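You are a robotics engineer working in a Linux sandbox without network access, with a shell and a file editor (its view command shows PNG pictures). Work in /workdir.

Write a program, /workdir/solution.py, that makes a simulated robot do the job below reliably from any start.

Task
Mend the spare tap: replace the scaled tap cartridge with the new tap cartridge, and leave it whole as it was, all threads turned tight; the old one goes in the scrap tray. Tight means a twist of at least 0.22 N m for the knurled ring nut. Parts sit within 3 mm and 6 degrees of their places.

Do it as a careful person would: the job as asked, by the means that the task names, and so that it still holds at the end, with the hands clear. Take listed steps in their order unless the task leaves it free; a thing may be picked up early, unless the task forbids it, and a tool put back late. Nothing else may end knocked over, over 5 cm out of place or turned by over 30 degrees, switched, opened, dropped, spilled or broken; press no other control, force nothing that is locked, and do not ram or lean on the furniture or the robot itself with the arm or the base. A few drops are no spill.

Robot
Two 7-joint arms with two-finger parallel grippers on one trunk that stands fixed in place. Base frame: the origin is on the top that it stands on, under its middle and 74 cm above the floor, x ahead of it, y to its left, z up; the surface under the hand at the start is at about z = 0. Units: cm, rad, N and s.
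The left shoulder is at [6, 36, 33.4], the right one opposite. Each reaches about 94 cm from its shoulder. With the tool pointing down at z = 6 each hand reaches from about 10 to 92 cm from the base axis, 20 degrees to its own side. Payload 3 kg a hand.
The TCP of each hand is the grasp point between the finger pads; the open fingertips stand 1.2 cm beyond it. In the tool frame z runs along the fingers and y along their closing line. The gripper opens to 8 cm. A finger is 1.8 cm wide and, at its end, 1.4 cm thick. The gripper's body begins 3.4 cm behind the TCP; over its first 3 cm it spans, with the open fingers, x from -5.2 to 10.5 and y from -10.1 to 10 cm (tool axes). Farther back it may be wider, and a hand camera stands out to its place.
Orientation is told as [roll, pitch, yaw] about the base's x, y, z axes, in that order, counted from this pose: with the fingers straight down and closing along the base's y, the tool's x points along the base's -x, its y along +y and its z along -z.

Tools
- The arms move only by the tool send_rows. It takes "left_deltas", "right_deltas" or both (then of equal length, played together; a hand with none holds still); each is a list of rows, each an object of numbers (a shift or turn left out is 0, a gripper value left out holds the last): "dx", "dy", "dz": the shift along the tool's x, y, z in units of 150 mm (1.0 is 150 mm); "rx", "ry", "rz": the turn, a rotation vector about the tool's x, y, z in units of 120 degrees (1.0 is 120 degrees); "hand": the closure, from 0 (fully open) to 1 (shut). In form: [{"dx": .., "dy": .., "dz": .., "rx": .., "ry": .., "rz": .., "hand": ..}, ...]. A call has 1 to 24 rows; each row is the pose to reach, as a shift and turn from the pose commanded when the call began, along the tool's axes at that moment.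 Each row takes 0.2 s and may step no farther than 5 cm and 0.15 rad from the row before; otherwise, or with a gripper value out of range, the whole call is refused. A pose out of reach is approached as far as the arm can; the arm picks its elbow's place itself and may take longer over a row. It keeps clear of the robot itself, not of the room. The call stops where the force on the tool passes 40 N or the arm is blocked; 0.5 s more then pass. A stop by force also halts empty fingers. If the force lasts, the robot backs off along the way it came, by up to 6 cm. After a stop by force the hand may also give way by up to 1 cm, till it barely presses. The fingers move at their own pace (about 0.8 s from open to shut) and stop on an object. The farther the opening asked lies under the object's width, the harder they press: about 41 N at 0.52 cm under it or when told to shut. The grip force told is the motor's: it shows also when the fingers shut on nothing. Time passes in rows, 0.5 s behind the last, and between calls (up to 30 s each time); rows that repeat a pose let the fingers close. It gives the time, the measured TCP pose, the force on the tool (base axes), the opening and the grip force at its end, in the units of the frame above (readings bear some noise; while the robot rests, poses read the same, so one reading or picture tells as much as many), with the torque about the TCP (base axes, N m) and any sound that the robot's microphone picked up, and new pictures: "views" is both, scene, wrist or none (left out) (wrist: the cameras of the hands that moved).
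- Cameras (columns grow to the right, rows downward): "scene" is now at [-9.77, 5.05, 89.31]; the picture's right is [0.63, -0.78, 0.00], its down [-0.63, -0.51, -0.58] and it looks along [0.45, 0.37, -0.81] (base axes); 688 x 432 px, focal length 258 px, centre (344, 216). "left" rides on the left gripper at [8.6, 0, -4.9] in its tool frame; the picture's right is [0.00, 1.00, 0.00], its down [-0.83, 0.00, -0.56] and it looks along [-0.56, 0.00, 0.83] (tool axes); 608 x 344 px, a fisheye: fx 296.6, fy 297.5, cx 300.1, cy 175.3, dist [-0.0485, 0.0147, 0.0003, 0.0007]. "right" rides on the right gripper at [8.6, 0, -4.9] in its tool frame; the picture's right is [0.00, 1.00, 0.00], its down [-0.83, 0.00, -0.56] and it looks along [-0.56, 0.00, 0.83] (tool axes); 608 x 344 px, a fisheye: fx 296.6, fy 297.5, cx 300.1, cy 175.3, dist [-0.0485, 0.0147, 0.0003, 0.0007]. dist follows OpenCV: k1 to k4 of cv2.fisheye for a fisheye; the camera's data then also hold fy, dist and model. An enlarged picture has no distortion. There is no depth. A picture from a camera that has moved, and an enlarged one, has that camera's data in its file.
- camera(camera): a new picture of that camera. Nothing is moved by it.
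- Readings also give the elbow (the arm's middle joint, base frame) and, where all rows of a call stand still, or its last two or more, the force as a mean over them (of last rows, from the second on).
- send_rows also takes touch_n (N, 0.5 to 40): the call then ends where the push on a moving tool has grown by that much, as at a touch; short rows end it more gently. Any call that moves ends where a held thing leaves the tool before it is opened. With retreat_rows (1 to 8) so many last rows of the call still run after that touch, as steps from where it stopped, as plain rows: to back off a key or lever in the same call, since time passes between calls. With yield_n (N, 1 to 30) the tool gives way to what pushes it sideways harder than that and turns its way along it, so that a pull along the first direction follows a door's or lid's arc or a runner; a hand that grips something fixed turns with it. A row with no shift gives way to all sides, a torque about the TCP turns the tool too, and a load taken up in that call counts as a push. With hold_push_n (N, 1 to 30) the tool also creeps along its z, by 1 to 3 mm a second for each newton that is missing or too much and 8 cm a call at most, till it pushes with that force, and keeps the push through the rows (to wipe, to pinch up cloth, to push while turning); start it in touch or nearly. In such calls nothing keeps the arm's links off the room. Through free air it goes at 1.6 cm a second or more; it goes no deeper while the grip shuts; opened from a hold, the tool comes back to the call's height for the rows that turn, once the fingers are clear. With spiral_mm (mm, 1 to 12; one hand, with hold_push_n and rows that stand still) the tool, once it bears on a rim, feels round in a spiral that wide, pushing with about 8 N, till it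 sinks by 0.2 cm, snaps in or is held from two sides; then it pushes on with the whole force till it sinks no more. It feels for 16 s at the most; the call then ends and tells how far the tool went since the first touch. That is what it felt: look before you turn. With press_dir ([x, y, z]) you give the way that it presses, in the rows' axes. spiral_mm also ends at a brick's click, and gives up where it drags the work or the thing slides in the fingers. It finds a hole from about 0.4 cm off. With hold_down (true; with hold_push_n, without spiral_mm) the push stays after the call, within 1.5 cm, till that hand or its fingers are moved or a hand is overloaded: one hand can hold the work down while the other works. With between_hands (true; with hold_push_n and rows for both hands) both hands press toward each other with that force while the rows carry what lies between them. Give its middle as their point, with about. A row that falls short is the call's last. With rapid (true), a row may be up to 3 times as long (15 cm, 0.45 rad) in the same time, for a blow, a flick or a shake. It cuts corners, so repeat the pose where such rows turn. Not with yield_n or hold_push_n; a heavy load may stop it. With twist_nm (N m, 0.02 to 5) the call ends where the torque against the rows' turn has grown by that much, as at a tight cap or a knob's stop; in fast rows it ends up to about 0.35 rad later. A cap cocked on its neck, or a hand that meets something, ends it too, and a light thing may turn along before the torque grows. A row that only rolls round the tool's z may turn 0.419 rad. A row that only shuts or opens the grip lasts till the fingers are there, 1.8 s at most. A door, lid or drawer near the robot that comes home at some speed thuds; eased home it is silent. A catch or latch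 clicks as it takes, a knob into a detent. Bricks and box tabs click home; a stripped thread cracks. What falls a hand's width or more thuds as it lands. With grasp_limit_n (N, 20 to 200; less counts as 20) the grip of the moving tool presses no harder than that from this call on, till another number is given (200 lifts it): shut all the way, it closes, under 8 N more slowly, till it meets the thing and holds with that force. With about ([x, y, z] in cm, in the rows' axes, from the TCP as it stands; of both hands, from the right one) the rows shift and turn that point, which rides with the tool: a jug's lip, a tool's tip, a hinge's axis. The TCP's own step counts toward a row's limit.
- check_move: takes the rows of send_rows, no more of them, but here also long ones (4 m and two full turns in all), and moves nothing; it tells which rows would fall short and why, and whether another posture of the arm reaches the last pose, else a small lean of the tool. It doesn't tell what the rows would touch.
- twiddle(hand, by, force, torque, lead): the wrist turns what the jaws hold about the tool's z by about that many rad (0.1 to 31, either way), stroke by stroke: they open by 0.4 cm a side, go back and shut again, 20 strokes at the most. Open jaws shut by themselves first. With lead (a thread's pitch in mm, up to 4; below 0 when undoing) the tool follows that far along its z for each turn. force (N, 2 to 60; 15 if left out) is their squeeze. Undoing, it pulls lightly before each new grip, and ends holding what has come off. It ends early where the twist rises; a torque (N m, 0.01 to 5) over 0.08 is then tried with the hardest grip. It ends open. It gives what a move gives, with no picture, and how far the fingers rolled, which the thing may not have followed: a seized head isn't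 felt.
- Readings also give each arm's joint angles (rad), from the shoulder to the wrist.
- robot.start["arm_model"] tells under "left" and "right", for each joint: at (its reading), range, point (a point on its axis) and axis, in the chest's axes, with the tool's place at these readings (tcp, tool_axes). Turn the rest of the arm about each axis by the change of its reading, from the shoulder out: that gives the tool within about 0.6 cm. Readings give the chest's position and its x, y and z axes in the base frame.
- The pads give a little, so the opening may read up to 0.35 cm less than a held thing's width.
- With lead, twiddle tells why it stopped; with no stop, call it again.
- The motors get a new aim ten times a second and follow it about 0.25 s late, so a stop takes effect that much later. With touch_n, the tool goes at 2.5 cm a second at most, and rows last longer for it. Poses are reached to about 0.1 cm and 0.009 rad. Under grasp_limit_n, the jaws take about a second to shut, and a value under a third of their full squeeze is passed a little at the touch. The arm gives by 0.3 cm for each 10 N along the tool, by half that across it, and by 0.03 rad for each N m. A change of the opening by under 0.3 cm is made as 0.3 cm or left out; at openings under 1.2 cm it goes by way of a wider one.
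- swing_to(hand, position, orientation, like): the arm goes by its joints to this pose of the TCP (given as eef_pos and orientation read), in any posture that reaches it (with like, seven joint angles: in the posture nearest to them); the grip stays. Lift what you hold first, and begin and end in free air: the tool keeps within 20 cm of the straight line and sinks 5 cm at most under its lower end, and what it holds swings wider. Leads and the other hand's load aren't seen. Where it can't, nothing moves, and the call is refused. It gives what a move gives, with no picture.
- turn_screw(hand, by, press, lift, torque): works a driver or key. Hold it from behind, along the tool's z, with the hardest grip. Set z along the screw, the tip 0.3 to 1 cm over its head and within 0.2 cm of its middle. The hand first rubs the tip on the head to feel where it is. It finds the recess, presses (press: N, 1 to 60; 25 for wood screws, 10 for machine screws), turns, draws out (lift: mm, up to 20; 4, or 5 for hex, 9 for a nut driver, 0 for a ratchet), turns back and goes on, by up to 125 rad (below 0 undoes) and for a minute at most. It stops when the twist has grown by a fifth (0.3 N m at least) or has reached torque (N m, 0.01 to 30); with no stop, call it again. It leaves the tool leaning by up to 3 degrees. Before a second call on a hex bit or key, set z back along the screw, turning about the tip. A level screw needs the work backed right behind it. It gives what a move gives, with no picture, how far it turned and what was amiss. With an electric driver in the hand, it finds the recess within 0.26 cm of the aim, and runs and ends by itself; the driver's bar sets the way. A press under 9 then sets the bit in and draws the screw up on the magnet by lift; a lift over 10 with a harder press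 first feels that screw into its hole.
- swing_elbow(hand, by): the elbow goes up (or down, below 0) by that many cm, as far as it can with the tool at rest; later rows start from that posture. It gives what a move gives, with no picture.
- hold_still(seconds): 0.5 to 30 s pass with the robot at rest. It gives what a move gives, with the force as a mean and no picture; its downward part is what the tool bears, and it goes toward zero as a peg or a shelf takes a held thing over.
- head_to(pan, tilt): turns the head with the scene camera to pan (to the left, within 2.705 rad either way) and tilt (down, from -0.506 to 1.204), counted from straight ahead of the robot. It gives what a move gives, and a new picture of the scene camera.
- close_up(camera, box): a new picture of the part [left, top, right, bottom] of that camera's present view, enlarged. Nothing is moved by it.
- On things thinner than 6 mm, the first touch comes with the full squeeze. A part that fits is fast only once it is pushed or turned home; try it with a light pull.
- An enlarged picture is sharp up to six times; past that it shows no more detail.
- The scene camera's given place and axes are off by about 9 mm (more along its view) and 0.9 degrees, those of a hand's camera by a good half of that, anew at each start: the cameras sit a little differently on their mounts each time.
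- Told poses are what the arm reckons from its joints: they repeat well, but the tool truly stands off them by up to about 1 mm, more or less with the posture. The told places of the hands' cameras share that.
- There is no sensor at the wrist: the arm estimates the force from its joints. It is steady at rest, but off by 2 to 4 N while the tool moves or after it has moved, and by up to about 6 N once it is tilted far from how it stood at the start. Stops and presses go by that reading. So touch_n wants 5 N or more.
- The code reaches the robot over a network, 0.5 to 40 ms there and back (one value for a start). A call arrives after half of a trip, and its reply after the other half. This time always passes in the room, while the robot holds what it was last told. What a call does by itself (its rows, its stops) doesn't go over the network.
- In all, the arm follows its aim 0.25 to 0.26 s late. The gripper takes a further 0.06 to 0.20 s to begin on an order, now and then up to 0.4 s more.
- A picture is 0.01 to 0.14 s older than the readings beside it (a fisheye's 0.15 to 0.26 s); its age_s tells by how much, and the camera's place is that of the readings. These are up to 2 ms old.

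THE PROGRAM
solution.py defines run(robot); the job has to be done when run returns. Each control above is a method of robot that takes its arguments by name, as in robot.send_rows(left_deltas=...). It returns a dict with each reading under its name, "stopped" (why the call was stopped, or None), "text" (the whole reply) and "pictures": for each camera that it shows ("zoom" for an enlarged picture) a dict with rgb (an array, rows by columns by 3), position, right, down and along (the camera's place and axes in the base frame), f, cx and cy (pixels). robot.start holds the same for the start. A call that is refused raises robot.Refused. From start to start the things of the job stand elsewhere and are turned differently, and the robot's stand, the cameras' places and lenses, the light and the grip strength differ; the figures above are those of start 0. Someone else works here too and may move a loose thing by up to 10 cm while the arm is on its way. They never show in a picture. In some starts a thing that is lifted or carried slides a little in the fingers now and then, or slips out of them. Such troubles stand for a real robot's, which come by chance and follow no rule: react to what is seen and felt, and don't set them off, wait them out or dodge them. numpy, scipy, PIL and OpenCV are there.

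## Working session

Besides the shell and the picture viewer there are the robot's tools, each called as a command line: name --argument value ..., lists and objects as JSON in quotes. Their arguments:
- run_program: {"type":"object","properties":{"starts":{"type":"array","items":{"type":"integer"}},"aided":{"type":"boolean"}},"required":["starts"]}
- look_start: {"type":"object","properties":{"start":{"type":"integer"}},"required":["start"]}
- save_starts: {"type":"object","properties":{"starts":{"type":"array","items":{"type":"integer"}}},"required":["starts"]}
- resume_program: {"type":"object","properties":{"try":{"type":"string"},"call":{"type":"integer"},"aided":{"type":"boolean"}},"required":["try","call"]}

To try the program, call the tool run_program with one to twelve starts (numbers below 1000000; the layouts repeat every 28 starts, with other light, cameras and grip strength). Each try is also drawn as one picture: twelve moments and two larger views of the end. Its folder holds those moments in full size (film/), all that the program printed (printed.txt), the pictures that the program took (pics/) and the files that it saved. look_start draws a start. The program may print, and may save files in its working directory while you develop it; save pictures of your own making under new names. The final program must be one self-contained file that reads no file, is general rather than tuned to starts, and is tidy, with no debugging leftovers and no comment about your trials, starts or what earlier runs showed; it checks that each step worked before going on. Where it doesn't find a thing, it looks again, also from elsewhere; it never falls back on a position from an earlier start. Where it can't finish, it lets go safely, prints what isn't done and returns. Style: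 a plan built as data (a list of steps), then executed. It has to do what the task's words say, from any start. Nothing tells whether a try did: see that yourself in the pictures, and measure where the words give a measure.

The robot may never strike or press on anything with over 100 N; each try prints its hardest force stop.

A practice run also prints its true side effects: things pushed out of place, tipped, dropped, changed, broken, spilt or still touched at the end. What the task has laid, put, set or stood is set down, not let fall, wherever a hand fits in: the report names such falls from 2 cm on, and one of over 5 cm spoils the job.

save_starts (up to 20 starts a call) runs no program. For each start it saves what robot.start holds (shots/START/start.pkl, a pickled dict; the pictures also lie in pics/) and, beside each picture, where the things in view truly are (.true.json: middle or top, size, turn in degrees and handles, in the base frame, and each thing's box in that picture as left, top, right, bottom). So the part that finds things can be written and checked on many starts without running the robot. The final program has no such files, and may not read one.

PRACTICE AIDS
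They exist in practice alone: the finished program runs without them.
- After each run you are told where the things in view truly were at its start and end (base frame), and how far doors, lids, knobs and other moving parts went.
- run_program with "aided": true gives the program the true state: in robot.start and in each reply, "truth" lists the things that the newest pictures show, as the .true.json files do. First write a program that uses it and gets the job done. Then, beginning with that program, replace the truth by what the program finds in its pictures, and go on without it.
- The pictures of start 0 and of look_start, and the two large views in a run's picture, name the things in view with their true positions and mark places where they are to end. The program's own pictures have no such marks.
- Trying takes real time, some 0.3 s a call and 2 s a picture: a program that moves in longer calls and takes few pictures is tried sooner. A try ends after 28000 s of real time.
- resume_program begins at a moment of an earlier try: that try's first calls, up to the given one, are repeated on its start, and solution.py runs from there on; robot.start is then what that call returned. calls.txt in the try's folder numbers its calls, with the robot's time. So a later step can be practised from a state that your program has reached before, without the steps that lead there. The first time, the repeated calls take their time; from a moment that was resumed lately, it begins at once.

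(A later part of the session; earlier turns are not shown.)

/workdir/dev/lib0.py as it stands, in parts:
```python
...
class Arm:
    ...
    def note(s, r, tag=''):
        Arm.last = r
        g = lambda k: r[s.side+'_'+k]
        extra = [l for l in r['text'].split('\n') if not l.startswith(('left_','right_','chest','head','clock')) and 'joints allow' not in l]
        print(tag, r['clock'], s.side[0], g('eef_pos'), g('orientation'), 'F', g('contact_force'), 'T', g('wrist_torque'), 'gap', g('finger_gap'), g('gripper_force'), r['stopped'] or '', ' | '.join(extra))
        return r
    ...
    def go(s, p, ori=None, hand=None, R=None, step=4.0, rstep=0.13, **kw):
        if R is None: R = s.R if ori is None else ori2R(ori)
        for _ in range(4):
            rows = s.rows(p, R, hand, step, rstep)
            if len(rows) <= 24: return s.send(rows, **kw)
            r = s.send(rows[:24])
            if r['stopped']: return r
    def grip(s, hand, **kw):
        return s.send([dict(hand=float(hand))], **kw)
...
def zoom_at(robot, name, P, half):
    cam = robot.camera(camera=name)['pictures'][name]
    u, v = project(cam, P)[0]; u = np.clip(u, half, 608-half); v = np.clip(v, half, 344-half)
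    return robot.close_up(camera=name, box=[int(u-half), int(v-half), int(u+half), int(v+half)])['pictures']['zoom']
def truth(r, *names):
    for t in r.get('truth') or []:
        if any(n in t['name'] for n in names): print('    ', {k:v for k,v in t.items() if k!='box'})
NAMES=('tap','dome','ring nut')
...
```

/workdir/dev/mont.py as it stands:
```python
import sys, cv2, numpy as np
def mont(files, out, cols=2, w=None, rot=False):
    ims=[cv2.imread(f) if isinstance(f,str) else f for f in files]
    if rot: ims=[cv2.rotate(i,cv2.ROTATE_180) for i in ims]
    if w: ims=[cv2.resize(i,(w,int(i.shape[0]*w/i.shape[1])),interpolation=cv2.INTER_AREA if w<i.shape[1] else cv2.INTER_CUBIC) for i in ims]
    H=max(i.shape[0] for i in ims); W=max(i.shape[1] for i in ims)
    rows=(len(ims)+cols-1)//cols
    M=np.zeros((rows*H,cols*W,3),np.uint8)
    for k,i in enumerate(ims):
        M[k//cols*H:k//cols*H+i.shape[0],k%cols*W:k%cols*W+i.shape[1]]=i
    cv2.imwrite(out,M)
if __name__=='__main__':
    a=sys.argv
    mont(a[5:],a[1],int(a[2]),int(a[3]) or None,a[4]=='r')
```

run_program --starts '[0]' --aided true

```text
start 0: the program ran to its end; ended at 23 s after 25 calls; force stops 0; side effects: tap handle is still touched; picture: runs/007_start0/film.png
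truly, at the start (base frame, cm): new tap cartridge middle [24.6, 32.5, 4.2], turned -102.0 degrees; tap handle middle [35.5, 28.9, 15.0], turned -90.0 degrees; dome cover middle [35.5, 25.5, 12.3], turned -90.0 degrees; scrap tray top [22.8, 11.2, 0.4], turned 11.0 degrees; filter housing middle [39.1, 69.0, 6.9], turned -90.0 degrees; filter housing middle [30.3, 69.0, 6.9], turned -90.0 degrees; pump unit middle [52.5, -9.5, 7.6], turned -90.0 degrees; filter housing middle [21.5, 69.0, 6.9], turned -90.0 degrees; leaflet middle [57.6, 20.7, 13.3], turned -103.0 degrees; turned pump stand middle [52.5, -9.5, 5.0], turned -90.0 degrees; soap flask middle [43.5, -11.5, 5.6], turned -90.0 degrees
truly, at the end (base frame, cm): new tap cartridge middle [24.6, 32.5, 4.2], turned -102.0 degrees; tap handle middle [35.5, 28.9, 22.2], turned -90.0 degrees; knurled ring nut middle [35.5, 25.5, 11.5], turned -90.0 degrees; dome cover middle [35.5, 25.5, 12.3], turned -90.0 degrees; scaled tap cartridge middle [35.3, 25.5, 10.8], turned -90.0 degrees; scrap tray top [22.8, 11.2, 0.4], turned 11.0 degrees; filter housing middle [30.3, 69.0, 6.9], turned -90.0 degrees; filter housing middle [39.1, 69.0, 6.9], turned -90.0 degrees; leaflet middle [57.6, 20.7, 13.3], turned -103.0 degrees; filter housing middle [21.5, 69.0, 6.9], turned -90.0 degrees; scrap tray middle [22.8, 11.2, 1.1], turned 11.0 degrees; brush pot middle [28.5, -3.0, 2.4], turned -90.0 degrees; housing seal middle [43.0, 80.7, 0.4], turned -90.0 degrees; pressure meter middle [14.0, 79.1, 2.7], turned -90.0 degrees; pump unit middle [52.5, -9.5, 7.6], turned -90.0 degrees; soap flask middle [43.5, -11.5, 5.6], turned -90.0 degrees
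 3.2 l [39.03, 60.02, 40.0] [-0.002, -0.005, -1.573] F [-0.4, -0.3, -0.1] T [0.14, -0.1, 0.06] gap 7.99 0.1  
 5.0 l [33.64, 56.38, 28.06] [0.005, -0.73, -1.506] F [0.0, 0.3, 0.2] T [0.04, 0.0, 0.11] gap 7.99 0.1  
 8.1 r [35.44, 20.45, 31.94] [-0.003, 0.005, 1.573] F [1.8, -1.7, -0.4] T [0.22, 0.26, -0.17] gap 7.99 0.0  
 9.2 r [35.49, 25.61, 22.08] [0.005, 0.0, 1.569] F [0.7, -1.0, -1.0] T [0.04, -0.03, -0.13] gap 7.99 0.0  
 12.7 r [35.55, 25.49, 14.81] [-0.002, -0.007, 1.569] F [2.7, -3.2, 2.5] T [0.32, 0.39, 0.04] gap 7.99 0.1  
 13.5 r [35.54, 25.48, 14.8] [0.0, 0.007, 1.569] F [1.1, -0.7, 0.1] T [0.02, 0.09, -0.08] gap 7.99 0.1  
 15.3 r [35.53, 25.49, 14.8] [-0.002, 0.005, 1.569] F [1.2, -0.5, 0.2] T [0.01, 0.08, -0.09] gap 4.16 40.9  
     {'name': 'new tap cartridge', 'centre': [24.6, 32.5, 4.2], 'size': [3.5, 3.8, 8.4], 'yaw': -102.0, 'tilt': 0, 'foot_top_z': [0.0, 8.4]}
     {'name': 'tap handle', 'centre': [35.5, 28.9, 15.0], 'size': [10.8, 4.2, 3.4], 'yaw': -90.0, 'tilt': 3, 'foot_top_z': [13.0, 17.0]}
     {'name': 'dome cover', 'centre': [35.5, 25.5, 12.3], 'size': [4.7, 4.7, 2.2], 'yaw': -90.0, 'tilt': 0, 'foot_top_z': [11.2, 13.4]}
 16.5 r [35.53, 25.5, 15.15] [-0.002, 0.007, 1.569] F [-0.3, -0.2, -2.6] T [0.03, 0.0, -0.17] gap 4.16 40.9  
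 17.7 r [35.51, 25.49, 15.54] [0.0, 0.007, 1.569] F [0.5, 0.1, -3.8] T [-0.09, 0.13, -0.17] gap 4.16 41.1  
 18.8 r [35.53, 25.49, 15.95] [0.0, 0.007, 1.569] F [0.5, 0.8, -2.5] T [-0.14, -0.01, -0.17] gap 4.16 40.7  
 19.7 r [35.53, 25.48, 16.34] [0.0, 0.007, 1.569] F [1.5, -0.4, -3.9] T [-0.13, 0.14, -0.28] gap 4.16 41.0  
 20.6 r [35.54, 25.46, 16.8] [0.0, 0.007, 1.569] F [-0.8, 0.8, -3.0] T [-0.15, -0.13, -0.32] gap 4.16 40.5  
 21.6 r [35.52, 25.45, 17.16] [0.0, 0.007, 1.569] F [-0.9, -0.5, -1.6] T [0.04, -0.16, -0.2] gap 4.16 41.0  
 22.5 r [35.54, 25.51, 21.98] [0.0, -0.006, 1.569] F [1.7, -0.4, -3.2] T [-0.04, 0.38, -0.16] gap 4.16 41.2  
     {'name': 'new tap cartridge', 'centre': [24.6, 32.5, 4.2], 'size': [3.5, 3.8, 8.4], 'yaw': -102.0, 'tilt': 0, 'foot_top_z': [0.0, 8.4]}
     {'name': 'tap handle', 'centre': [35.5, 28.9, 22.2], 'size': [10.8, 4.2, 3.4], 'yaw': -90.0, 'tilt': 3, 'foot_top_z': [20.3, 24.2]}
     {'name': 'dome cover', 'centre': [35.5, 25.5, 12.3], 'size': [4.7, 4.7, 2.2], 'yaw': -90.0, 'tilt': 0, 'foot_top_z': [11.2, 13.4]}
     {'name': 'scaled tap cartridge', 'centre': [35.3, 25.5, 10.8], 'size': [3.5, 3.8, 8.4], 'yaw': -90.0, 'tilt': 0, 'foot_top_z': [6.6, 15.0]}
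```

```bash
cd /workdir/runs/007_start0/pics; ls | grep png | tr '\n' ' '; cat ../calls.txt | tr '\n' ';'; python3 /workdir/dev/mont.py /tmp/m.png 3 520 r *zoom.png
```

```text
000_left.png 000_right.png 000_scene.png 005_right.png 006_left.png 007_left.png 008_zoom.png 010_right.png 012_left.png 013_zoom.png 014_right.png 015_left.png 016_zoom.png 024_right.png 025_left.png 026_zoom.png 027_right.png 028_zoom.png 1 3.2 s send_rows;2 5.0 s send_rows;3 8.1 s send_rows;4 9.2 s send_rows;5 9.2 s camera;6 9.2 s camera;7 9.3 s close_up;8 12.7 s send_rows;9 13.5 s send_rows;10 13.5 s camera;11 13.5 s close_up;12 15.3 s send_rows;13 15.4 s camera;14 15.4 s close_up;15 16.5 s send_rows;16 17.7 s send_rows;17 18.8 s send_rows;18 19.7 s send_rows;19 20.6 s send_rows;20 21.6 s send_rows;21 22.5 s send_rows;22 22.5 s camera;23 22.5 s close_up;24 22.5 s camera;25 22.6 s close_up;
```

View /tmp/m.png

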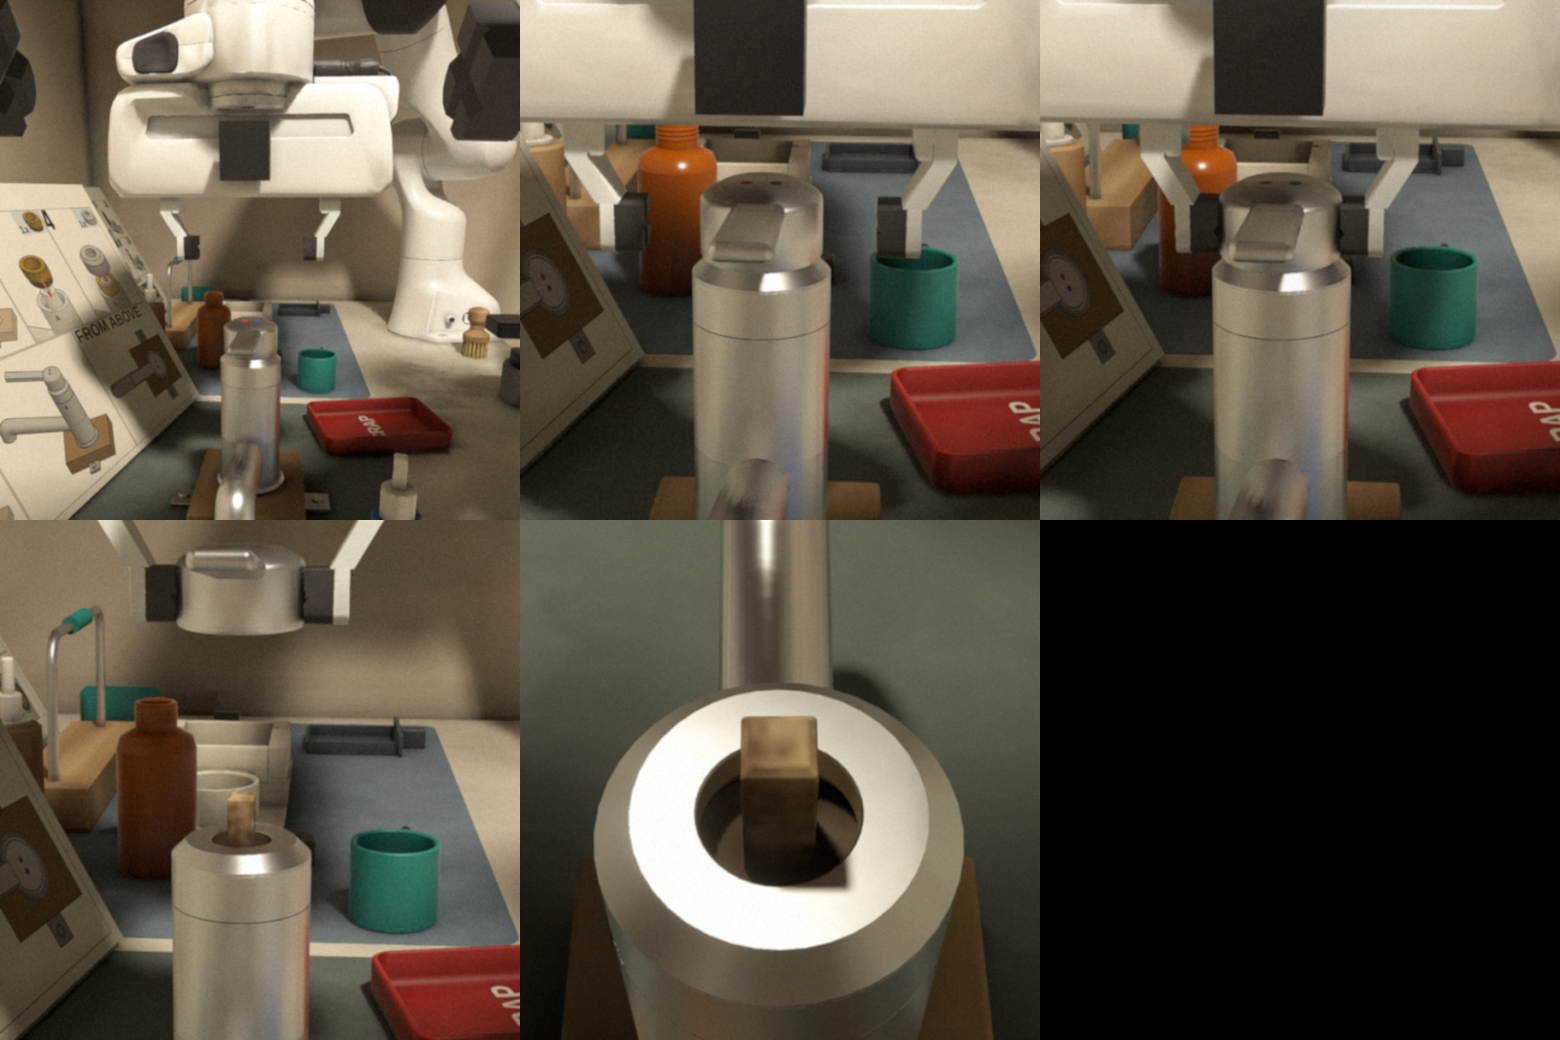

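```bash
cd /workdir; cat > dev/e1.py <<'EOF'
def run(robot):
    L = Arm(robot, 'left'); A = Arm(robot, 'right')
    T = np.array([35.5,25.5,0]); z=np.array([0,0,1.]); Y=[0,0,np.pi/2]
    zoom_at(robot,'right',A.p,130)
    H=np.array([35,9,0.])
    A.go(H+22*z,Y); A.go(H+3*z,Y); A.go(H+1.0*z,Y,step=0.3,touch_n=6); 
    r=A.grip(0,views='wrist'); truth(r,*NAMES)
    r=A.go(H+10*z,Y,views='wrist'); truth(r,*NAMES)
    zoom_at(robot,'right',H+[0,3,1],90)
    A.go(H+22*z,Y); A.go(T+22*z,Y); A.go(T+12.5*z,Y,step=2)
    r=A.grip(1, views='wrist'); truth(r,*NAMES)
    for k in range(3):
        r=A.go(A.p+0.3*z, step=0.15)
    r=A.go(T+20*z, Y, views='wrist'); truth(r,*NAMES)
    zoom_at(robot,'right',A.p,130)
    zoom_at(robot,'left',T+15*z,55)
    zoom_at(robot,'right',T+12*z,60)
    D=np.array([32,44,0.]); D=np.array([43.5,15,0.])
    D=np.array([23,22,0.])
    A.go(D+20*z,Y); A.go(D+3*z,Y); A.go(D+1.0*z,Y,step=0.3,touch_n=6); 
    r=A.grip(0,views='wrist'); truth(r,*NAMES)
    r=A.go(D+10*z,Y,views='wrist'); truth(r,*NAMES)
    zoom_at(robot,'right',D+[0,0,1],60)
    A.go(D+20*z,Y); r=A.go(T+18*z,Y,views='wrist'); truth(r,*NAMES)
    zoom_at(robot,'right',T+12*z,60)
    zoom_at(robot,'left',T+12*z,30)
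EOF
cat dev/lib0.py dev/e1.py > solution.py
```

```text
(no output)
```

resume_program --try "007_start0" --call 21 --aided true

```text
start 0: the program ran to its end; ended at 50 s after 36 calls; force stops 0; side effects: none; picture: runs/008_start0/film.png
truly, at the start (base frame, cm): new tap cartridge middle [24.6, 32.5, 4.2], turned -102.0 degrees; tap handle middle [35.5, 28.9, 15.0], turned -90.0 degrees; dome cover middle [35.5, 25.5, 12.3], turned -90.0 degrees; scrap tray top [22.8, 11.2, 0.4], turned 11.0 degrees; filter housing middle [39.1, 69.0, 6.9], turned -90.0 degrees; filter housing middle [30.3, 69.0, 6.9], turned -90.0 degrees; pump unit middle [52.5, -9.5, 7.6], turned -90.0 degrees; filter housing middle [21.5, 69.0, 6.9], turned -90.0 degrees; leaflet middle [57.6, 20.7, 13.3], turned -103.0 degrees; turned pump stand middle [52.5, -9.5, 5.0], turned -90.0 degrees; soap flask middle [43.5, -11.5, 5.6], turned -90.0 degrees
truly, at the end (base frame, cm): new tap cartridge middle [24.6, 32.5, 4.2], turned -102.0 degrees; tap handle middle [35.0, 12.3, 1.7], turned -89.0 degrees; knurled ring nut middle [35.5, 25.5, 11.5], turned -90.0 degrees; dome cover middle [22.9, 22.1, 1.1], turned -90.0 degrees; scaled tap cartridge middle [35.3, 25.5, 10.8], turned -90.0 degrees; scrap tray top [21.9, 11.3, 0.4], turned 10.0 degrees; filter housing middle [30.3, 69.0, 6.9], turned -90.0 degrees; leaflet middle [57.6, 20.7, 13.3], turned -103.0 degrees; filter housing middle [39.1, 69.0, 6.9], turned -90.0 degrees; scrap tray middle [21.9, 11.3, 1.1], turned 10.0 degrees; filter housing middle [21.5, 69.0, 6.9], turned -90.0 degrees; brush pot middle [28.5, -3.0, 2.4], turned -90.0 degrees; flush stopper middle [14.0, 73.9, 2.3],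 turned -90.0 degrees; housing seal middle [43.0, 80.7, 0.4], turned -90.0 degrees; pressure meter middle [14.0, 79.1, 2.7], turned -90.0 degrees; pump unit middle [52.5, -9.5, 7.6], turned -90.0 degrees
1.99, 1.3] [0.002, 0.0, 1.569] F [1.0, 0.0, -0.3] T [-0.2, 0.19, -0.16] gap 7.97 0.0  
     {'name': 'new tap cartridge', 'centre': [24.6, 32.5, 4.2], 'size': [3.5, 3.8, 8.4], 'yaw': -102.0, 'tilt': 0, 'foot_top_z': [0.0, 8.4]}
     {'name': 'tap handle', 'centre': [35.0, 12.3, 1.7], 'size': [10.8, 4.2, 3.4], 'yaw': -89.0, 'tilt': 0, 'foot_top_z': [0.0, 3.4]}
     {'name': 'knurled ring nut', 'centre': [35.5, 25.5, 11.5], 'size': [3.7, 3.7, 2.3], 'yaw': -90.0, 'tilt': 0, 'foot_top_z': [10.4, 12.7]}
     {'name': 'dome cover', 'centre': [22.9, 22.1, 1.1], 'size': [4.7, 4.7, 2.2], 'yaw': -90.0, 'tilt': 0, 'foot_top_z': [0.0, 2.2]}
     {'name': 'scaled tap cartridge', 'centre': [35.3, 25.5, 10.8], 'size': [3.5, 3.8, 8.4], 'yaw': -90.0, 'tilt': 0, 'foot_top_z': [6.6, 15.0]}
 47.5 r [22.98, 22.0, 10.06] [0.002, -0.002, 1.569] F [1.6, -1.3, -0.1] T [0.07, 0.21, -0.1] gap 7.97 0.1  
     {'name': 'new tap cartridge', 'centre': [24.6, 32.5, 4.2], 'size': [3.5, 3.8, 8.4], 'yaw': -102.0, 'tilt': 0, 'foot_top_z': [0.0, 8.4]}
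     {'name': 'tap handle', 'centre': [35.0, 12.3, 1.7], 'size': [10.8, 4.2, 3.4], 'yaw': -89.0, 'tilt': 0, 'foot_top_z': [0.0, 3.4]}
     {'name': 'knurled ring nut', 'centre': [35.5, 25.5, 11.5], 'size': [3.7, 3.7, 2.3], 'yaw': -90.0, 'tilt': 0, 'foot_top_z': [10.4, 12.7]}
     {'name': 'dome cover', 'centre': [22.9, 22.1, 1.1], 'size': [4.7, 4.7, 2.2], 'yaw': -90.0, 'tilt': 0, 'foot_top_z': [0.0, 2.2]}
     {'name': 'scaled tap cartridge', 'centre': [35.3, 25.5, 10.8], 'size': [3.5, 3.8, 8.4], 'yaw': -90.0, 'tilt': 0, 'foot_top_z': [6.6, 15.0]}
 48.7 r [23.07, 22.04, 20.06] [0.002, -0.002, 1.569] F [-0.4, -2.1, -1.2] T [0.08, 0.09, -0.19] gap 7.97 0.1  
 50.0 r [35.59, 25.53, 17.82] [0.001, 0.012, 1.571] F [0.8, -2.0, -1.3] T [0.04, 0.21, -0.16] gap 7.97 0.2  
     {'name': 'new tap cartridge', 'centre': [24.6, 32.5, 4.2], 'size': [3.5, 3.8, 8.4], 'yaw': -102.0, 'tilt': 0, 'foot_top_z': [0.0, 8.4]}
     {'name': 'tap handle', 'centre': [35.0, 12.3, 1.7], 'size': [10.8, 4.2, 3.4], 'yaw': -89.0, 'tilt': 0, 'foot_top_z': [0.0, 3.4]}
     {'name': 'knurled ring nut', 'centre': [35.5, 25.5, 11.5], 'size': [3.7, 3.7, 2.3], 'yaw': -90.0, 'tilt': 0, 'foot_top_z': [10.4, 12.7]}
     {'name': 'dome cover', 'centre': [22.9, 22.1, 1.1], 'size': [4.7, 4.7, 2.2], 'yaw': -90.0, 'tilt': 0, 'foot_top_z': [0.0, 2.2]}
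     {'name': 'scaled tap cartridge', 'centre': [35.3, 25.5, 10.8], 'size': [3.5, 3.8, 8.4], 'yaw': -90.0, 'tilt': 0, 'foot_top_z': [6.6, 15.0]}
```

```bash
cd /workdir/runs/008_start0/pics; grep -v "^  *{" ../printed.txt; cat ../calls.txt | tail -3| tr '\n' ';'; python3 /workdir/dev/mont.py /tmp/m.png 4 400 r *zoom.png
```

```text
 24.1 r [35.07, 8.96, 22.07] [0.0, -0.005, 1.571] F [0.5, -1.7, -1.7] T [0.1, 0.25, -0.23] gap 4.16 41.2  
 25.6 r [35.03, 8.95, 2.99] [0.002, 0.001, 1.579] F [-0.7, -1.4, -2.8] T [0.09, -0.1, -0.1] gap 4.16 41.1  
 27.6 r [35.0, 9.01, 1.43] [0.0, 0.005, 1.571] F [1.1, -1.3, 0.8] T [0.0, 0.03, -0.15] gap 4.16 40.5 stopped in row 7 (right hand): the force on the tool changed by as much as was asked; the commanded pose now lies on the row's line, as far along as the tool got stopped in row 7 (right hand): the force on the tool changed by as much as was asked; the commanded pose now lies on the row's line, as far along as the tool got
 28.7 r [35.0, 9.01, 1.42] [0.0, 0.005, 1.571] F [1.1, -1.1, 0.5] T [-0.01, 0.04, -0.13] gap 7.97 0.1  
 29.8 r [34.97, 8.97, 10.03] [-0.003, 0.0, 1.573] F [1.2, -1.5, -1.7] T [0.12, 0.24, -0.19] gap 7.97 0.0  
 31.0 r [35.03, 8.95, 22.0] [0.0, 0.003, 1.564] F [-0.7, -2.8, -2.3] T [0.09, 0.0, -0.18] gap 7.97 0.1  
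 32.5 r [35.48, 25.56, 22.03] [0.003, -0.002, 1.571] F [1.2, -0.9, -2.0] T [-0.02, 0.16, -0.22] gap 7.97 0.0  
 34.0 r [35.53, 25.47, 12.55] [-0.003, 0.002, 1.571] F [1.5, -1.1, -0.7] T [-0.07, 0.21, -0.21] gap 7.97 0.0  
 35.9 r [35.51, 25.46, 12.54] [-0.003, 0.002, 1.571] F [0.4, -1.1, -0.8] T [-0.04, 0.12, -0.2] gap 4.67 41.3  
 37.0 r [35.49, 25.47, 12.79] [-0.003, 0.004, 1.571] F [-1.0, -1.0, -2.5] T [-0.06, -0.06, -0.19] gap 4.67 40.5  heard: pop
 38.1 r [35.47, 25.47, 13.12] [-0.003, 0.002, 1.571] F [1.6, -0.5, 0.9] T [0.0, 0.32, -0.15] gap 4.67 40.6  
 39.2 r [35.49, 25.47, 13.33] [-0.003, 0.002, 1.571] F [0.1, -1.4, -0.3] T [0.01, 0.06, -0.29] gap 4.67 40.4  
 40.2 r [35.54, 25.45, 20.06] [0.003, -0.004, 1.571] F [0.0, -1.2, -2.8] T [-0.07, 0.11, -0.12] gap 4.67 40.8  
 41.6 r [22.94, 22.0, 19.97] [-0.007, 0.0, 1.569] F [1.8, -0.4, -2.0] T [-0.1, 0.28, -0.24] gap 4.67 40.7  
 43.1 r [22.97, 22.02, 3.09] [0.0, -0.002, 1.578] F [1.9, -0.2, -0.9] T [0.08, 0.15, -0.11] gap 4.67 41.0  
 45.2 r [22.96, 21.99, 1.31] [0.002, 0.0, 1.569] F [0.8, -0.2, 0.5] T [-0.22, 0.19, -0.16] gap 4.67 41.2 stopped in row 7 (right hand): the force on the tool changed by as much as was asked; the commanded pose now lies on the row's line, as far along as the tool got stopped in row 7 (right hand): the force on the tool changed by as much as was asked; the commanded pose now lies on the row's line, as far along as the tool got
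 46.4 r [22.96, 21.99, 1.3] [0.002, 0.0, 1.569] F [1.0, 0.0, -0.3] T [-0.2, 0.19, -0.16] gap 7.97 0.0  
 47.5 r [22.98, 22.0, 10.06] [0.002, -0.002, 1.569] F [1.6, -1.3, -0.1] T [0.07, 0.21, -0.1] gap 7.97 0.1  
 48.7 r [23.07, 22.04, 20.06] [0.002, -0.002, 1.569] F [-0.4, -2.1, -1.2] T [0.08, 0.09, -0.19] gap 7.97 0.1  
 50.0 r [35.59, 25.53, 17.82] [0.001, 0.012, 1.571] F [0.8, -2.0, -1.3] T [0.04, 0.21, -0.16] gap 7.97 0.2  
55 50.1 s close_up;56 50.1 s camera;57 50.1 s close_up;
```

View /tmp/m.png

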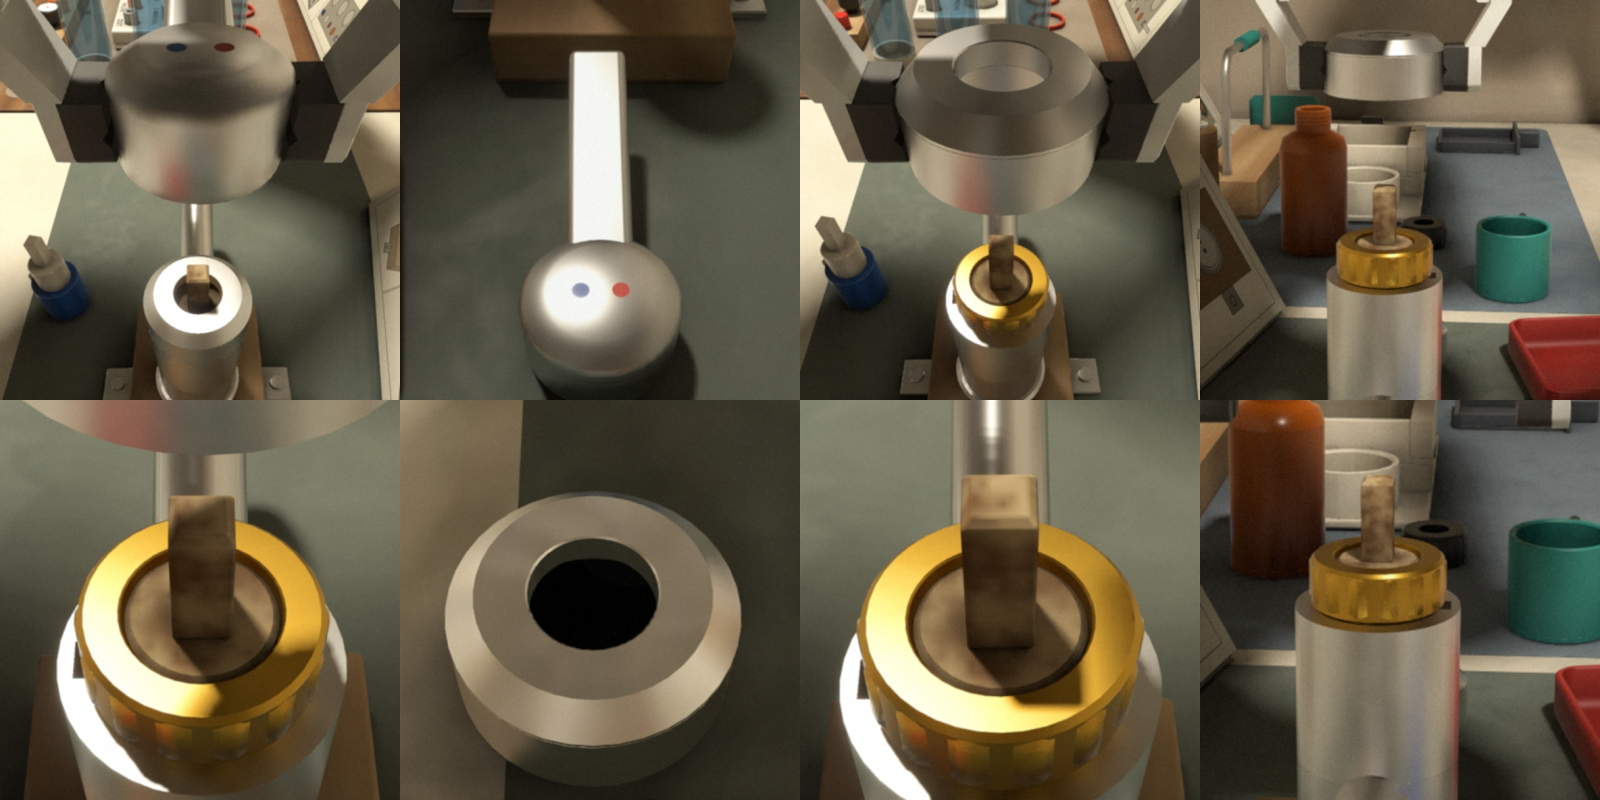

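```bash
cd /workdir; sed -i "s/r\['stopped'\] or '', ' | '.join(extra))/' | '.join(extra)[:400].replace('; the commanded pose now lies on the row\\\\'s line, as far along as the tool got',''))/" dev/lib0.py; grep -n "print(tag" dev/lib0.py; cat > dev/e1.py <<'EOF'
def run(robot):
    L = Arm(robot, 'left'); A = Arm(robot, 'right')
    T = np.array([35.5,25.5,0]); z=np.array([0,0,1.]); Y=[0,0,np.pi/2]
    A.go(T+12.6*z,Y,step=2); A.go(T+12.6*z,Y)
    r=A.grip(1, views='wrist'); truth(r,'ring')
    zoom_at(robot,'left',T+12*z,30)
    for k in range(8):
        r=A.note(robot.twiddle(hand='right', by=-6.28, force=20, lead=-1.5, torque=1.0)); 
        r=robot.camera(camera='right'); truth(r,'ring')
        zoom_at(robot,'left',T+12*z,30)
        if Arm.last['right_finger_gap']<3.75: break
EOF
cat dev/lib0.py dev/e1.py > solution.py
```

```text
30:        print(tag, r['clock'], s.side[0], g('eef_pos'), g('orientation'), 'F', g('contact_force'), 'T', g('wrist_torque'), 'gap', g('finger_gap'), g('gripper_force'), ' | '.join(extra)[:400].replace('; the commanded pose now lies on the row\'s line, as far along as the tool got',''))
```

resume_program --try "008_start0" --call 53 --aided true

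```text
start 0: the program ran to its end; ended at 338 s after 33 calls; force stops 1, the hardest at 49 N; side effects: tap worn is still touched; tap nut is still touched; picture: runs/009_start0/film.png
truly, at the start (base frame, cm): new tap cartridge middle [24.6, 32.5, 4.2], turned -102.0 degrees; tap handle middle [35.5, 28.9, 15.0], turned -90.0 degrees; dome cover middle [35.5, 25.5, 12.3], turned -90.0 degrees; scrap tray top [22.8, 11.2, 0.4], turned 11.0 degrees; filter housing middle [39.1, 69.0, 6.9], turned -90.0 degrees; filter housing middle [30.3, 69.0, 6.9], turned -90.0 degrees; pump unit middle [52.5, -9.5, 7.6], turned -90.0 degrees; filter housing middle [21.5, 69.0, 6.9], turned -90.0 degrees; leaflet middle [57.6, 20.7, 13.3], turned -103.0 degrees; turned pump stand middle [52.5, -9.5, 5.0], turned -90.0 degrees; soap flask middle [43.5, -11.5, 5.6], turned -90.0 degrees
truly, at the end (base frame, cm): new tap cartridge middle [24.6, 32.5, 4.2], turned -102.0 degrees; tap handle middle [35.0, 12.3, 1.7], turned -89.0 degrees; knurled ring nut middle [35.5, 25.5, 12.0], turned 5.0 degrees; dome cover middle [22.9, 22.1, 1.1], turned -90.0 degrees; scaled tap cartridge middle [35.4, 25.5, 10.8], turned -88.0 degrees; scrap tray top [21.9, 11.3, 0.4], turned 10.0 degrees; leaflet middle [57.6, 20.7, 13.3], turned -103.0 degrees; filter housing middle [30.3, 69.0, 6.9], turned -90.0 degrees; filter housing middle [39.1, 69.0, 6.9], turned -90.0 degrees; scrap tray middle [21.9, 11.3, 1.1], turned 10.0 degrees; filter housing middle [21.5, 69.0, 6.9], turned -90.0 degrees; brush pot middle [28.5, -3.0, 2.4], turned -90.0 degrees; housing seal middle [43.0, 80.7, 0.4], turned -90.0 degrees; soap flask middle [43.5, -11.5, 5.6], turned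 -90.0 degrees; pump unit middle [52.5, -9.5, 7.6], turned -90.0 degrees; turned pump stand middle [52.5, -9.5, 5.0], turned -90.0 degrees
] gap 7.97 0.0 
 53.7 r [35.49, 25.5, 12.65] [-0.003, -0.003, 1.571] F [1.5, 1.5, -0.3] T [0.15, 0.17, 0.13] gap 3.7 40.8 
     {'name': 'knurled ring nut', 'centre': [35.5, 25.5, 11.5], 'size': [3.7, 3.7, 2.3], 'yaw': -90.0, 'tilt': 0, 'foot_top_z': [10.4, 12.7]}
 78.2 r [35.5, 25.48, 12.76] [-0.009, 0.011, -1.585] F [1.0, -2.4, -1.1] T [0.13, 0.16, -0.23] gap 5.7 0.0 fingers rolled: -6.283 | strokes: 3
     {'name': 'knurled ring nut', 'centre': [35.5, 25.5, 11.7], 'size': [3.7, 3.7, 2.3], 'yaw': -91.0, 'tilt': 0, 'foot_top_z': [10.5, 12.8]}
 112.4 r [35.51, 25.49, 12.99] [-0.011, 0.005, -1.59] F [-0.8, -0.5, -1.5] T [0.07, 0.02, -0.12] gap 5.7 0.2 fingers rolled: -6.283 | strokes: 3
     {'name': 'knurled ring nut', 'centre': [35.5, 25.5, 11.8], 'size': [3.7, 3.7, 2.3], 'yaw': -91.0, 'tilt': 0, 'foot_top_z': [10.7, 13.0]}
 147.0 r [35.49, 25.49, 13.1] [0.0, 0.004, -1.592] F [0.3, -1.1, -2.9] T [0.15, 0.07, -0.04] gap 5.7 0.0 fingers rolled: -6.283 | strokes: 3
     {'name': 'knurled ring nut', 'centre': [35.5, 25.5, 12.0], 'size': [3.7, 3.7, 2.3], 'yaw': -91.0, 'tilt': 0, 'foot_top_z': [10.8, 13.1]}
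 181.7 r [35.48, 25.56, 13.18] [0.0, 0.0, -1.592] F [0.9, -0.6, -1.7] T [-0.01, 0.18, -0.13] gap 5.7 0.0 fingers rolled: -6.283 | strokes: 3
     {'name': 'knurled ring nut', 'centre': [35.5, 25.5, 12.0], 'size': [3.7, 3.7, 2.3], 'yaw': -92.0, 'tilt': 0, 'foot_top_z': [10.8, 13.1]}
 225.2 r [35.52, 25.44, 13.77] [-0.005, -0.007, -1.6] F [0.9, -0.5, -4.3] T [-0.04, 0.09, -0.15] gap 3.78 40.7 fingers rolled: -6.283 | strokes: 5 | stopped: it has come off its thread and is still held
     {'name': 'knurled ring nut', 'centre': [35.5, 25.5, 12.5], 'size': [3.7, 3.7, 2.3], 'yaw': -112.0, 'tilt': 0, 'foot_top_z': [11.4, 13.7]}
 284.5 r [35.46, 25.57, 14.05] [0.007, 0.002, 2.236] F [0.2, -0.8, -0.3] T [0.04, 0.07, -0.08] gap 5.83 0.0 fingers rolled: -6.283 | strokes: 6
     {'name': 'knurled ring nut', 'centre': [35.5, 25.5, 12.0], 'size': [3.7, 3.7, 2.3], 'yaw': 11.0, 'tilt': 0, 'foot_top_z': [10.9, 13.2]}
 338.1 r [35.63, 25.61, 14.41] [0.028, 0.005, 2.372] F [-0.4, -3.7, -1.5] T [0.02, 0.42, -0.21] gap 1.19 41.3 stops so far: 1, the hardest at 49 N | stopped: the force on the tool passed its limit at 49 N (the readings are from after the stop); the commanded pose is now the measured one | fingers rolled: -4.992 | strokes: 5
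     {'name': 'knurled ring nut', 'centre': [35.5, 25.5, 12.0], 'size': [3.7, 3.7, 2.3], 'yaw': 5.0, 'tilt': 0, 'foot_top_z': [10.8, 13.1]}
```

```bash
cd /workdir; grep -n twiddle runs/009_start0/calls.txt; cat > dev/e1.py <<'EOF'
def run(robot):
    L = Arm(robot, 'left'); A = Arm(robot, 'right')
    T = np.array([35.5,25.5,0]); z=np.array([0,0,1.]); Y=[0,0,np.pi/2]
    print(robot.start['text'])
    r=A.go(A.p+6*z,step=1,views='wrist'); truth(r,'ring','scaled')
    zoom_at(robot,'left',T+15*z,55)
    zoom_at(robot,'right',A.p,130)
    A.go(T+20*z,[0,0,0]);A.go(T+20*z,Y)
    N=np.array([26,28,0.]); N=np.array([43,14,0.]); N=np.array([28,16,0.]); N=np.array([36,1,0.]); N=np.array([42,10,0.])
    A.go(N+20*z,[0,0,0.]); A.go(N+5*z,[0,0,0.]);A.go(N+1.0*z,step=0.3,touch_n=6); 
    r=A.grip(0.3,views='wrist'); truth(r,'ring')
    r=A.go(N+10*z,views='wrist'); truth(r,'ring')
    zoom_at(robot,'right',N+[0,0,1],60)
    A.go(N+20*z); A.go(T+19*z,Y)
    zoom_at(robot,'right',T+12*z,60)
    zoom_at(robot,'left',T+12*z,30)
    A.go(T+14.0*z,Y,step=2); A.go(T+14.0*z,Y)
    r=A.grip(1, views='wrist'); truth(r,'scaled')
    for k in range(5):
        r=A.go(A.p+0.4*z, step=0.2)
    r=A.go(T+22*z, Y, step=1,views='wrist'); truth(r,'scaled')
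    zoom_at(robot,'left',T+16*z,55)
    zoom_at(robot,'right',A.p-3*z,150)
    zoom_at(robot,'right',T+11*z,50)
EOF
cat dev/lib0.py dev/e1.py > solution.py
```

```text
59:59 78.2 s twiddle
63:63 112.4 s twiddle
67:67 147.0 s twiddle
71:71 181.7 s twiddle
75:75 225.2 s twiddle
79:79 284.5 s twiddle
83:83 338.1 s twiddle
```

resume_program --try "009_start0" --call 75 --aided true

```text
start 0: the program ran to its end; ended at 256 s after 38 calls; force stops 0; side effects: none; picture: runs/010_start0/film.png
truly, at the start (base frame, cm): new tap cartridge middle [24.6, 32.5, 4.2], turned -102.0 degrees; tap handle middle [35.5, 28.9, 15.0], turned -90.0 degrees; dome cover middle [35.5, 25.5, 12.3], turned -90.0 degrees; scrap tray top [22.8, 11.2, 0.4], turned 11.0 degrees; filter housing middle [39.1, 69.0, 6.9], turned -90.0 degrees; filter housing middle [30.3, 69.0, 6.9], turned -90.0 degrees; pump unit middle [52.5, -9.5, 7.6], turned -90.0 degrees; filter housing middle [21.5, 69.0, 6.9], turned -90.0 degrees; leaflet middle [57.6, 20.7, 13.3], turned -103.0 degrees; turned pump stand middle [52.5, -9.5, 5.0], turned -90.0 degrees; soap flask middle [43.5, -11.5, 5.6], turned -90.0 degrees
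truly, at the end (base frame, cm): new tap cartridge middle [24.6, 32.5, 4.2], turned -102.0 degrees; tap handle middle [35.0, 12.3, 1.7], turned -89.0 degrees; knurled ring nut middle [44.8, 22.5, 1.9], turned -123.0 degrees; dome cover middle [22.9, 22.1, 1.1], turned -90.0 degrees; scaled tap cartridge middle [35.3, 25.5, 10.8], turned -90.0 degrees; scrap tray top [21.9, 11.3, 0.4], turned 10.0 degrees; leaflet middle [57.6, 20.7, 13.3], turned -103.0 degrees; scrap tray middle [21.9, 11.3, 1.1], turned 10.0 degrees; filter housing middle [30.3, 69.0, 6.9], turned -90.0 degrees; filter housing middle [39.1, 69.0, 6.9], turned -90.0 degrees; brush pot middle [28.5, -3.0, 2.4], turned -90.0 degrees; filter housing middle [21.5, 69.0, 6.9], turned -90.0 degrees; pump unit middle [52.5, -9.5, 7.6], turned -90.0 degrees; soap flask middle [43.5, -11.5, 5.6], turned -90.0 degrees; turned pump stand middle [52.5, -9.5, 5.0], turned -90.0 degrees; pump collar middle [35.0, -13.0, 1.0], turned -90.0 degrees
t hand out of reach, approached as far as the arm can: row 1 (row 1: joint 7 at its end (1 is at the shoulder); short by 2.7 cm and 0.0 rad)
     {'name': 'knurled ring nut', 'centre': [44.3, 21.7, 1.9], 'size': [3.7, 3.7, 2.3], 'yaw': -123.0, 'tilt': 90, 'foot_top_z': [-0.7, 4.5]}
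 246.1 r [40.25, 14.85, 11.06] [0.0, -0.003, -0.934] F [1.2, 1.1, -2.2] T [-0.16, 0.24, -0.15] gap 5.59 0.2 right hand out of reach, approached as far as the arm can: row 1 (row 1: joint 7 at its end (1 is at the shoulder); short by 1.2 cm and 0.0 rad)
 246.8 r [40.24, 14.87, 11.05] [-0.002, -0.005, -0.932] F [1.1, 1.1, -2.1] T [-0.16, 0.25, -0.15] gap 5.59 0.2 right hand out of reach, approached as far as the arm can: row 1 (row 1: joint 7 at its end (1 is at the shoulder); short by 0.7 cm and 0.122 rad)
 247.6 r [40.24, 14.87, 11.05] [0.0, -0.004, -0.932] F [1.1, 1.1, -2.1] T [-0.17, 0.26, -0.15] gap 5.59 0.0 right hand out of reach, approached as far as the arm can: row 1 (row 1: joint 7 at its end (1 is at the shoulder); short by 0.6 cm and 0.122 rad)
 248.3 r [40.24, 14.87, 11.05] [0.0, -0.004, -0.932] F [1.1, 1.1, -2.1] T [-0.15, 0.25, -0.16] gap 5.59 0.0 right hand out of reach, approached as far as the arm can: row 1 (row 1: joint 7 at its end (1 is at the shoulder); short by 0.6 cm and 0.122 rad)
 249.7 r [40.24, 14.87, 11.05] [0.0, -0.004, -0.932] F [1.2, 1.1, -2.1] T [-0.16, 0.24, -0.15] gap 0.0 30.3 
     {'name': 'scaled tap cartridge', 'centre': [35.3, 25.5, 10.8], 'size': [3.5, 3.8, 8.4], 'yaw': -90.0, 'tilt': 0, 'foot_top_z': [6.6, 15.0]}
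 250.8 r [40.23, 14.88, 11.45] [0.0, -0.005, -0.932] F [-0.1, -1.4, -2.0] T [0.18, 0.03, -0.27] gap 0.0 30.9 
 251.9 r [40.25, 14.88, 11.87] [0.0, -0.004, -0.932] F [0.4, -1.9, -2.4] T [0.17, 0.14, -0.12] gap 0.0 31.1 
 253.1 r [40.25, 14.89, 12.27] [0.0, -0.004, -0.932] F [0.5, -0.7, -1.9] T [0.02, 0.2, -0.14] gap 0.0 30.5 
 254.2 r [40.24, 14.88, 12.63] [0.0, -0.004, -0.932] F [-0.1, -1.5, -0.9] T [0.1, 0.12, -0.1] gap 0.0 31.0 
 255.3 r [40.25, 14.87, 13.08] [0.0, -0.005, -0.932] F [1.4, 0.1, -1.4] T [0.06, -0.01, -0.1] gap 0.0 30.8 
 256.0 r [40.25, 14.87, 13.07] [0.0, -0.004, -0.932] F [1.4, 0.1, -1.4] T [0.05, 0.01, -0.11] gap 0.0 30.7 right hand out of reach, approached as far as the arm can: row 1 (row 1: joint 7 at its end (1 is at the shoulder); short by 0.7 cm and 0.122 rad)
     {'name': 'scaled tap cartridge', 'centre': [35.3, 25.5, 10.8], 'size': [3.5, 3.8, 8.4], 'yaw': -90.0, 'tilt': 0, 'foot_top_z': [6.6, 15.0]}
```

```bash
cd /workdir/runs/010_start0/pics; cat ../calls.txt | tail -8| tr '\n' ';'; python3 /workdir/dev/mont.py /tmp/m.png 4 400 r *zoom.png; grep -v "^left_\|^right_" ../printed.txt | cut -c1-250 | head -24
```

```text
106 255.3 s send_rows;107 256.0 s send_rows;108 256.0 s camera;109 256.1 s close_up;110 256.1 s camera;111 256.1 s close_up;112 256.1 s camera;113 256.2 s close_up;clock: 225.2
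chest position: [0.01, 0.0, 33.39]
chest axes: [[1.0, 0.0, 0.0], [0.0, 1.0, 0.0], [0.0, 0.0, 1.0]]
head pan, tilt: [0.682, 0.948]
fingers rolled: -6.283
strokes: 5
stopped: it has come off its thread and is still held
 226.9 r [35.55, 25.45, 19.85] [-0.003, -0.007, -1.6] F [0.2, -0.8, -4.5] T [0.03, 0.11, -0.16] gap 3.78 41.3 
     {'name': 'knurled ring nut', 'centre': [35.5, 25.5, 18.6], 'size': [3.7, 3.7, 2.3], 'yaw': -112.0, 'tilt': 0, 'foot_top_z': [17.4, 19.7]}
     {'name': 'scaled tap cartridge', 'centre': [35.3, 25.5, 10.8], 'size': [3.5, 3.8, 8.4], 'yaw': -90.0, 'tilt': 0, 'foot_top_z': [6.6, 15.0]}
 229.2 r [35.62, 25.39, 19.83] [-0.007, -0.004, -0.902] F [1.5, -1.1, -2.4] T [0.02, 0.3, -0.21] gap 3.78 40.8 right hand out of reach, approached as far as the arm can: row 7 (row 7: joint 7 at its end (1 is at the shoulder); short by 0.1 cm and 0.1
 229.9 r [35.6, 25.4, 19.84] [-0.007, -0.004, -0.902] F [1.4, -1.1, -2.4] T [0.02, 0.3, -0.21] gap 3.78 40.6 right hand out of reach, approached as far as the arm can: row 1 (row 1: joint 7 at its end (1 is at the shoulder); short by 0.0 cm and 0.122
 230.7 r [35.6, 25.4, 19.84] [-0.007, -0.004, -0.902] F [1.5, -1.1, -2.4] T [0.03, 0.31, -0.22] gap 3.78 41.7 right hand out of reach, approached as far as the arm can: row 1 (row 1: joint 7 at its end (1 is at the shoulder); short by 2.4 cm and 0.12
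 231.4 r [35.6, 25.4, 19.84] [-0.007, -0.004, -0.902] F [1.4, -1.1, -2.4] T [0.03, 0.31, -0.21] gap 3.78 40.4 right hand out of reach, approached as far as the arm can: row 1 (row 1: joint 7 at its end (1 is at the shoulder); short by 3.2 cm and 0.12
 236.7 r [37.47, 20.97, 14.47] [-0.007, -0.004, -0.902] F [0.2, 0.2, -0.8] T [-0.13, 0.2, -0.1] gap 3.78 40.8 
 239.6 r [38.49, 19.0, 12.1] [-0.007, -0.004, -0.911] F [2.2, 0.5, -1.0] T [-0.22, 0.26, -0.24] gap 3.78 40.9 right hand out of reach, approached as far as the arm can: row 12 (row 12: joint 7 at its end (1 is at the shoulder); short by 0.3 cm and 0.
 241.9 r [39.22, 17.49, 10.37] [-0.005, -0.005, -0.92] F [1.6, -1.1, -0.8] T [0.11, 0.18, -0.12] gap 3.78 41.0 right hand out of reach, approached as far as the arm can: row 9 (row 9: joint 7 at its end (1 is at the shoulder); short by 0.3 cm and 0.0
 243.7 r [39.69, 16.52, 9.37] [-0.005, -0.005, -0.92] F [0.9, 1.3, -1.3] T [-0.12, 0.28, -0.13] gap 3.78 41.0 right hand out of reach, approached as far as the arm can: row 6 (row 6: joint 7 at its end (1 is at the shoulder); short by 0.3 cm and 0.0 
 244.6 r [39.66, 16.54, 9.36] [0.0, -0.005, -0.925] F [1.3, 0.4, -0.8] T [0.05, 0.23, -0.11] gap 5.59 0.0 
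     {'name': 'knurled ring nut', 'centre': [42.9, 19.0, 1.9], 'size': [3.7, 3.7, 2.3], 'yaw': 71.0, 'tilt': 85, 'foot_top_z': [-0.7, 4.6]}
 245.3 r [39.95, 15.84, 9.43] [0.0, -0.005, -0.925] F [0.9, -1.2, -1.2] T [0.05, 0.23, -0.15] gap 5.59 0.1 right hand out of reach, approached as far as the arm can: row 1 (row 1: joint 7 at its end (1 is at the shoulder); short by 2.7 cm and 0.0 rad
     {'name': 'knurled ring nut', 'centre': [44.3, 21.7, 1.9], 'size': [3.7, 3.7, 2.3], 'yaw': -123.0, 'tilt': 90, 'foot_top_z': [-0.7, 4.5]}
 246.1 r [40.25, 14.85, 11.06] [0.0, -0.003, -0.934] F [1.2, 1.1, -2.2] T [-0.16, 0.24, -0.15] gap 5.59 0.2 right hand out of reach, approached as far as the arm can: row 1 (row 1: joint 7 at its end (1 is at the shoulder); short by 1.2 cm and 0.0 ra
 246.8 r [40.24, 14.87, 11.05] [-0.002, -0.005, -0.932] F [1.1, 1.1, -2.1] T [-0.16, 0.25, -0.15] gap 5.59 0.2 right hand out of reach, approached as far as the arm can: row 1 (row 1: joint 7 at its end (1 is at the shoulder); short by 0.7 cm and 0.1
```

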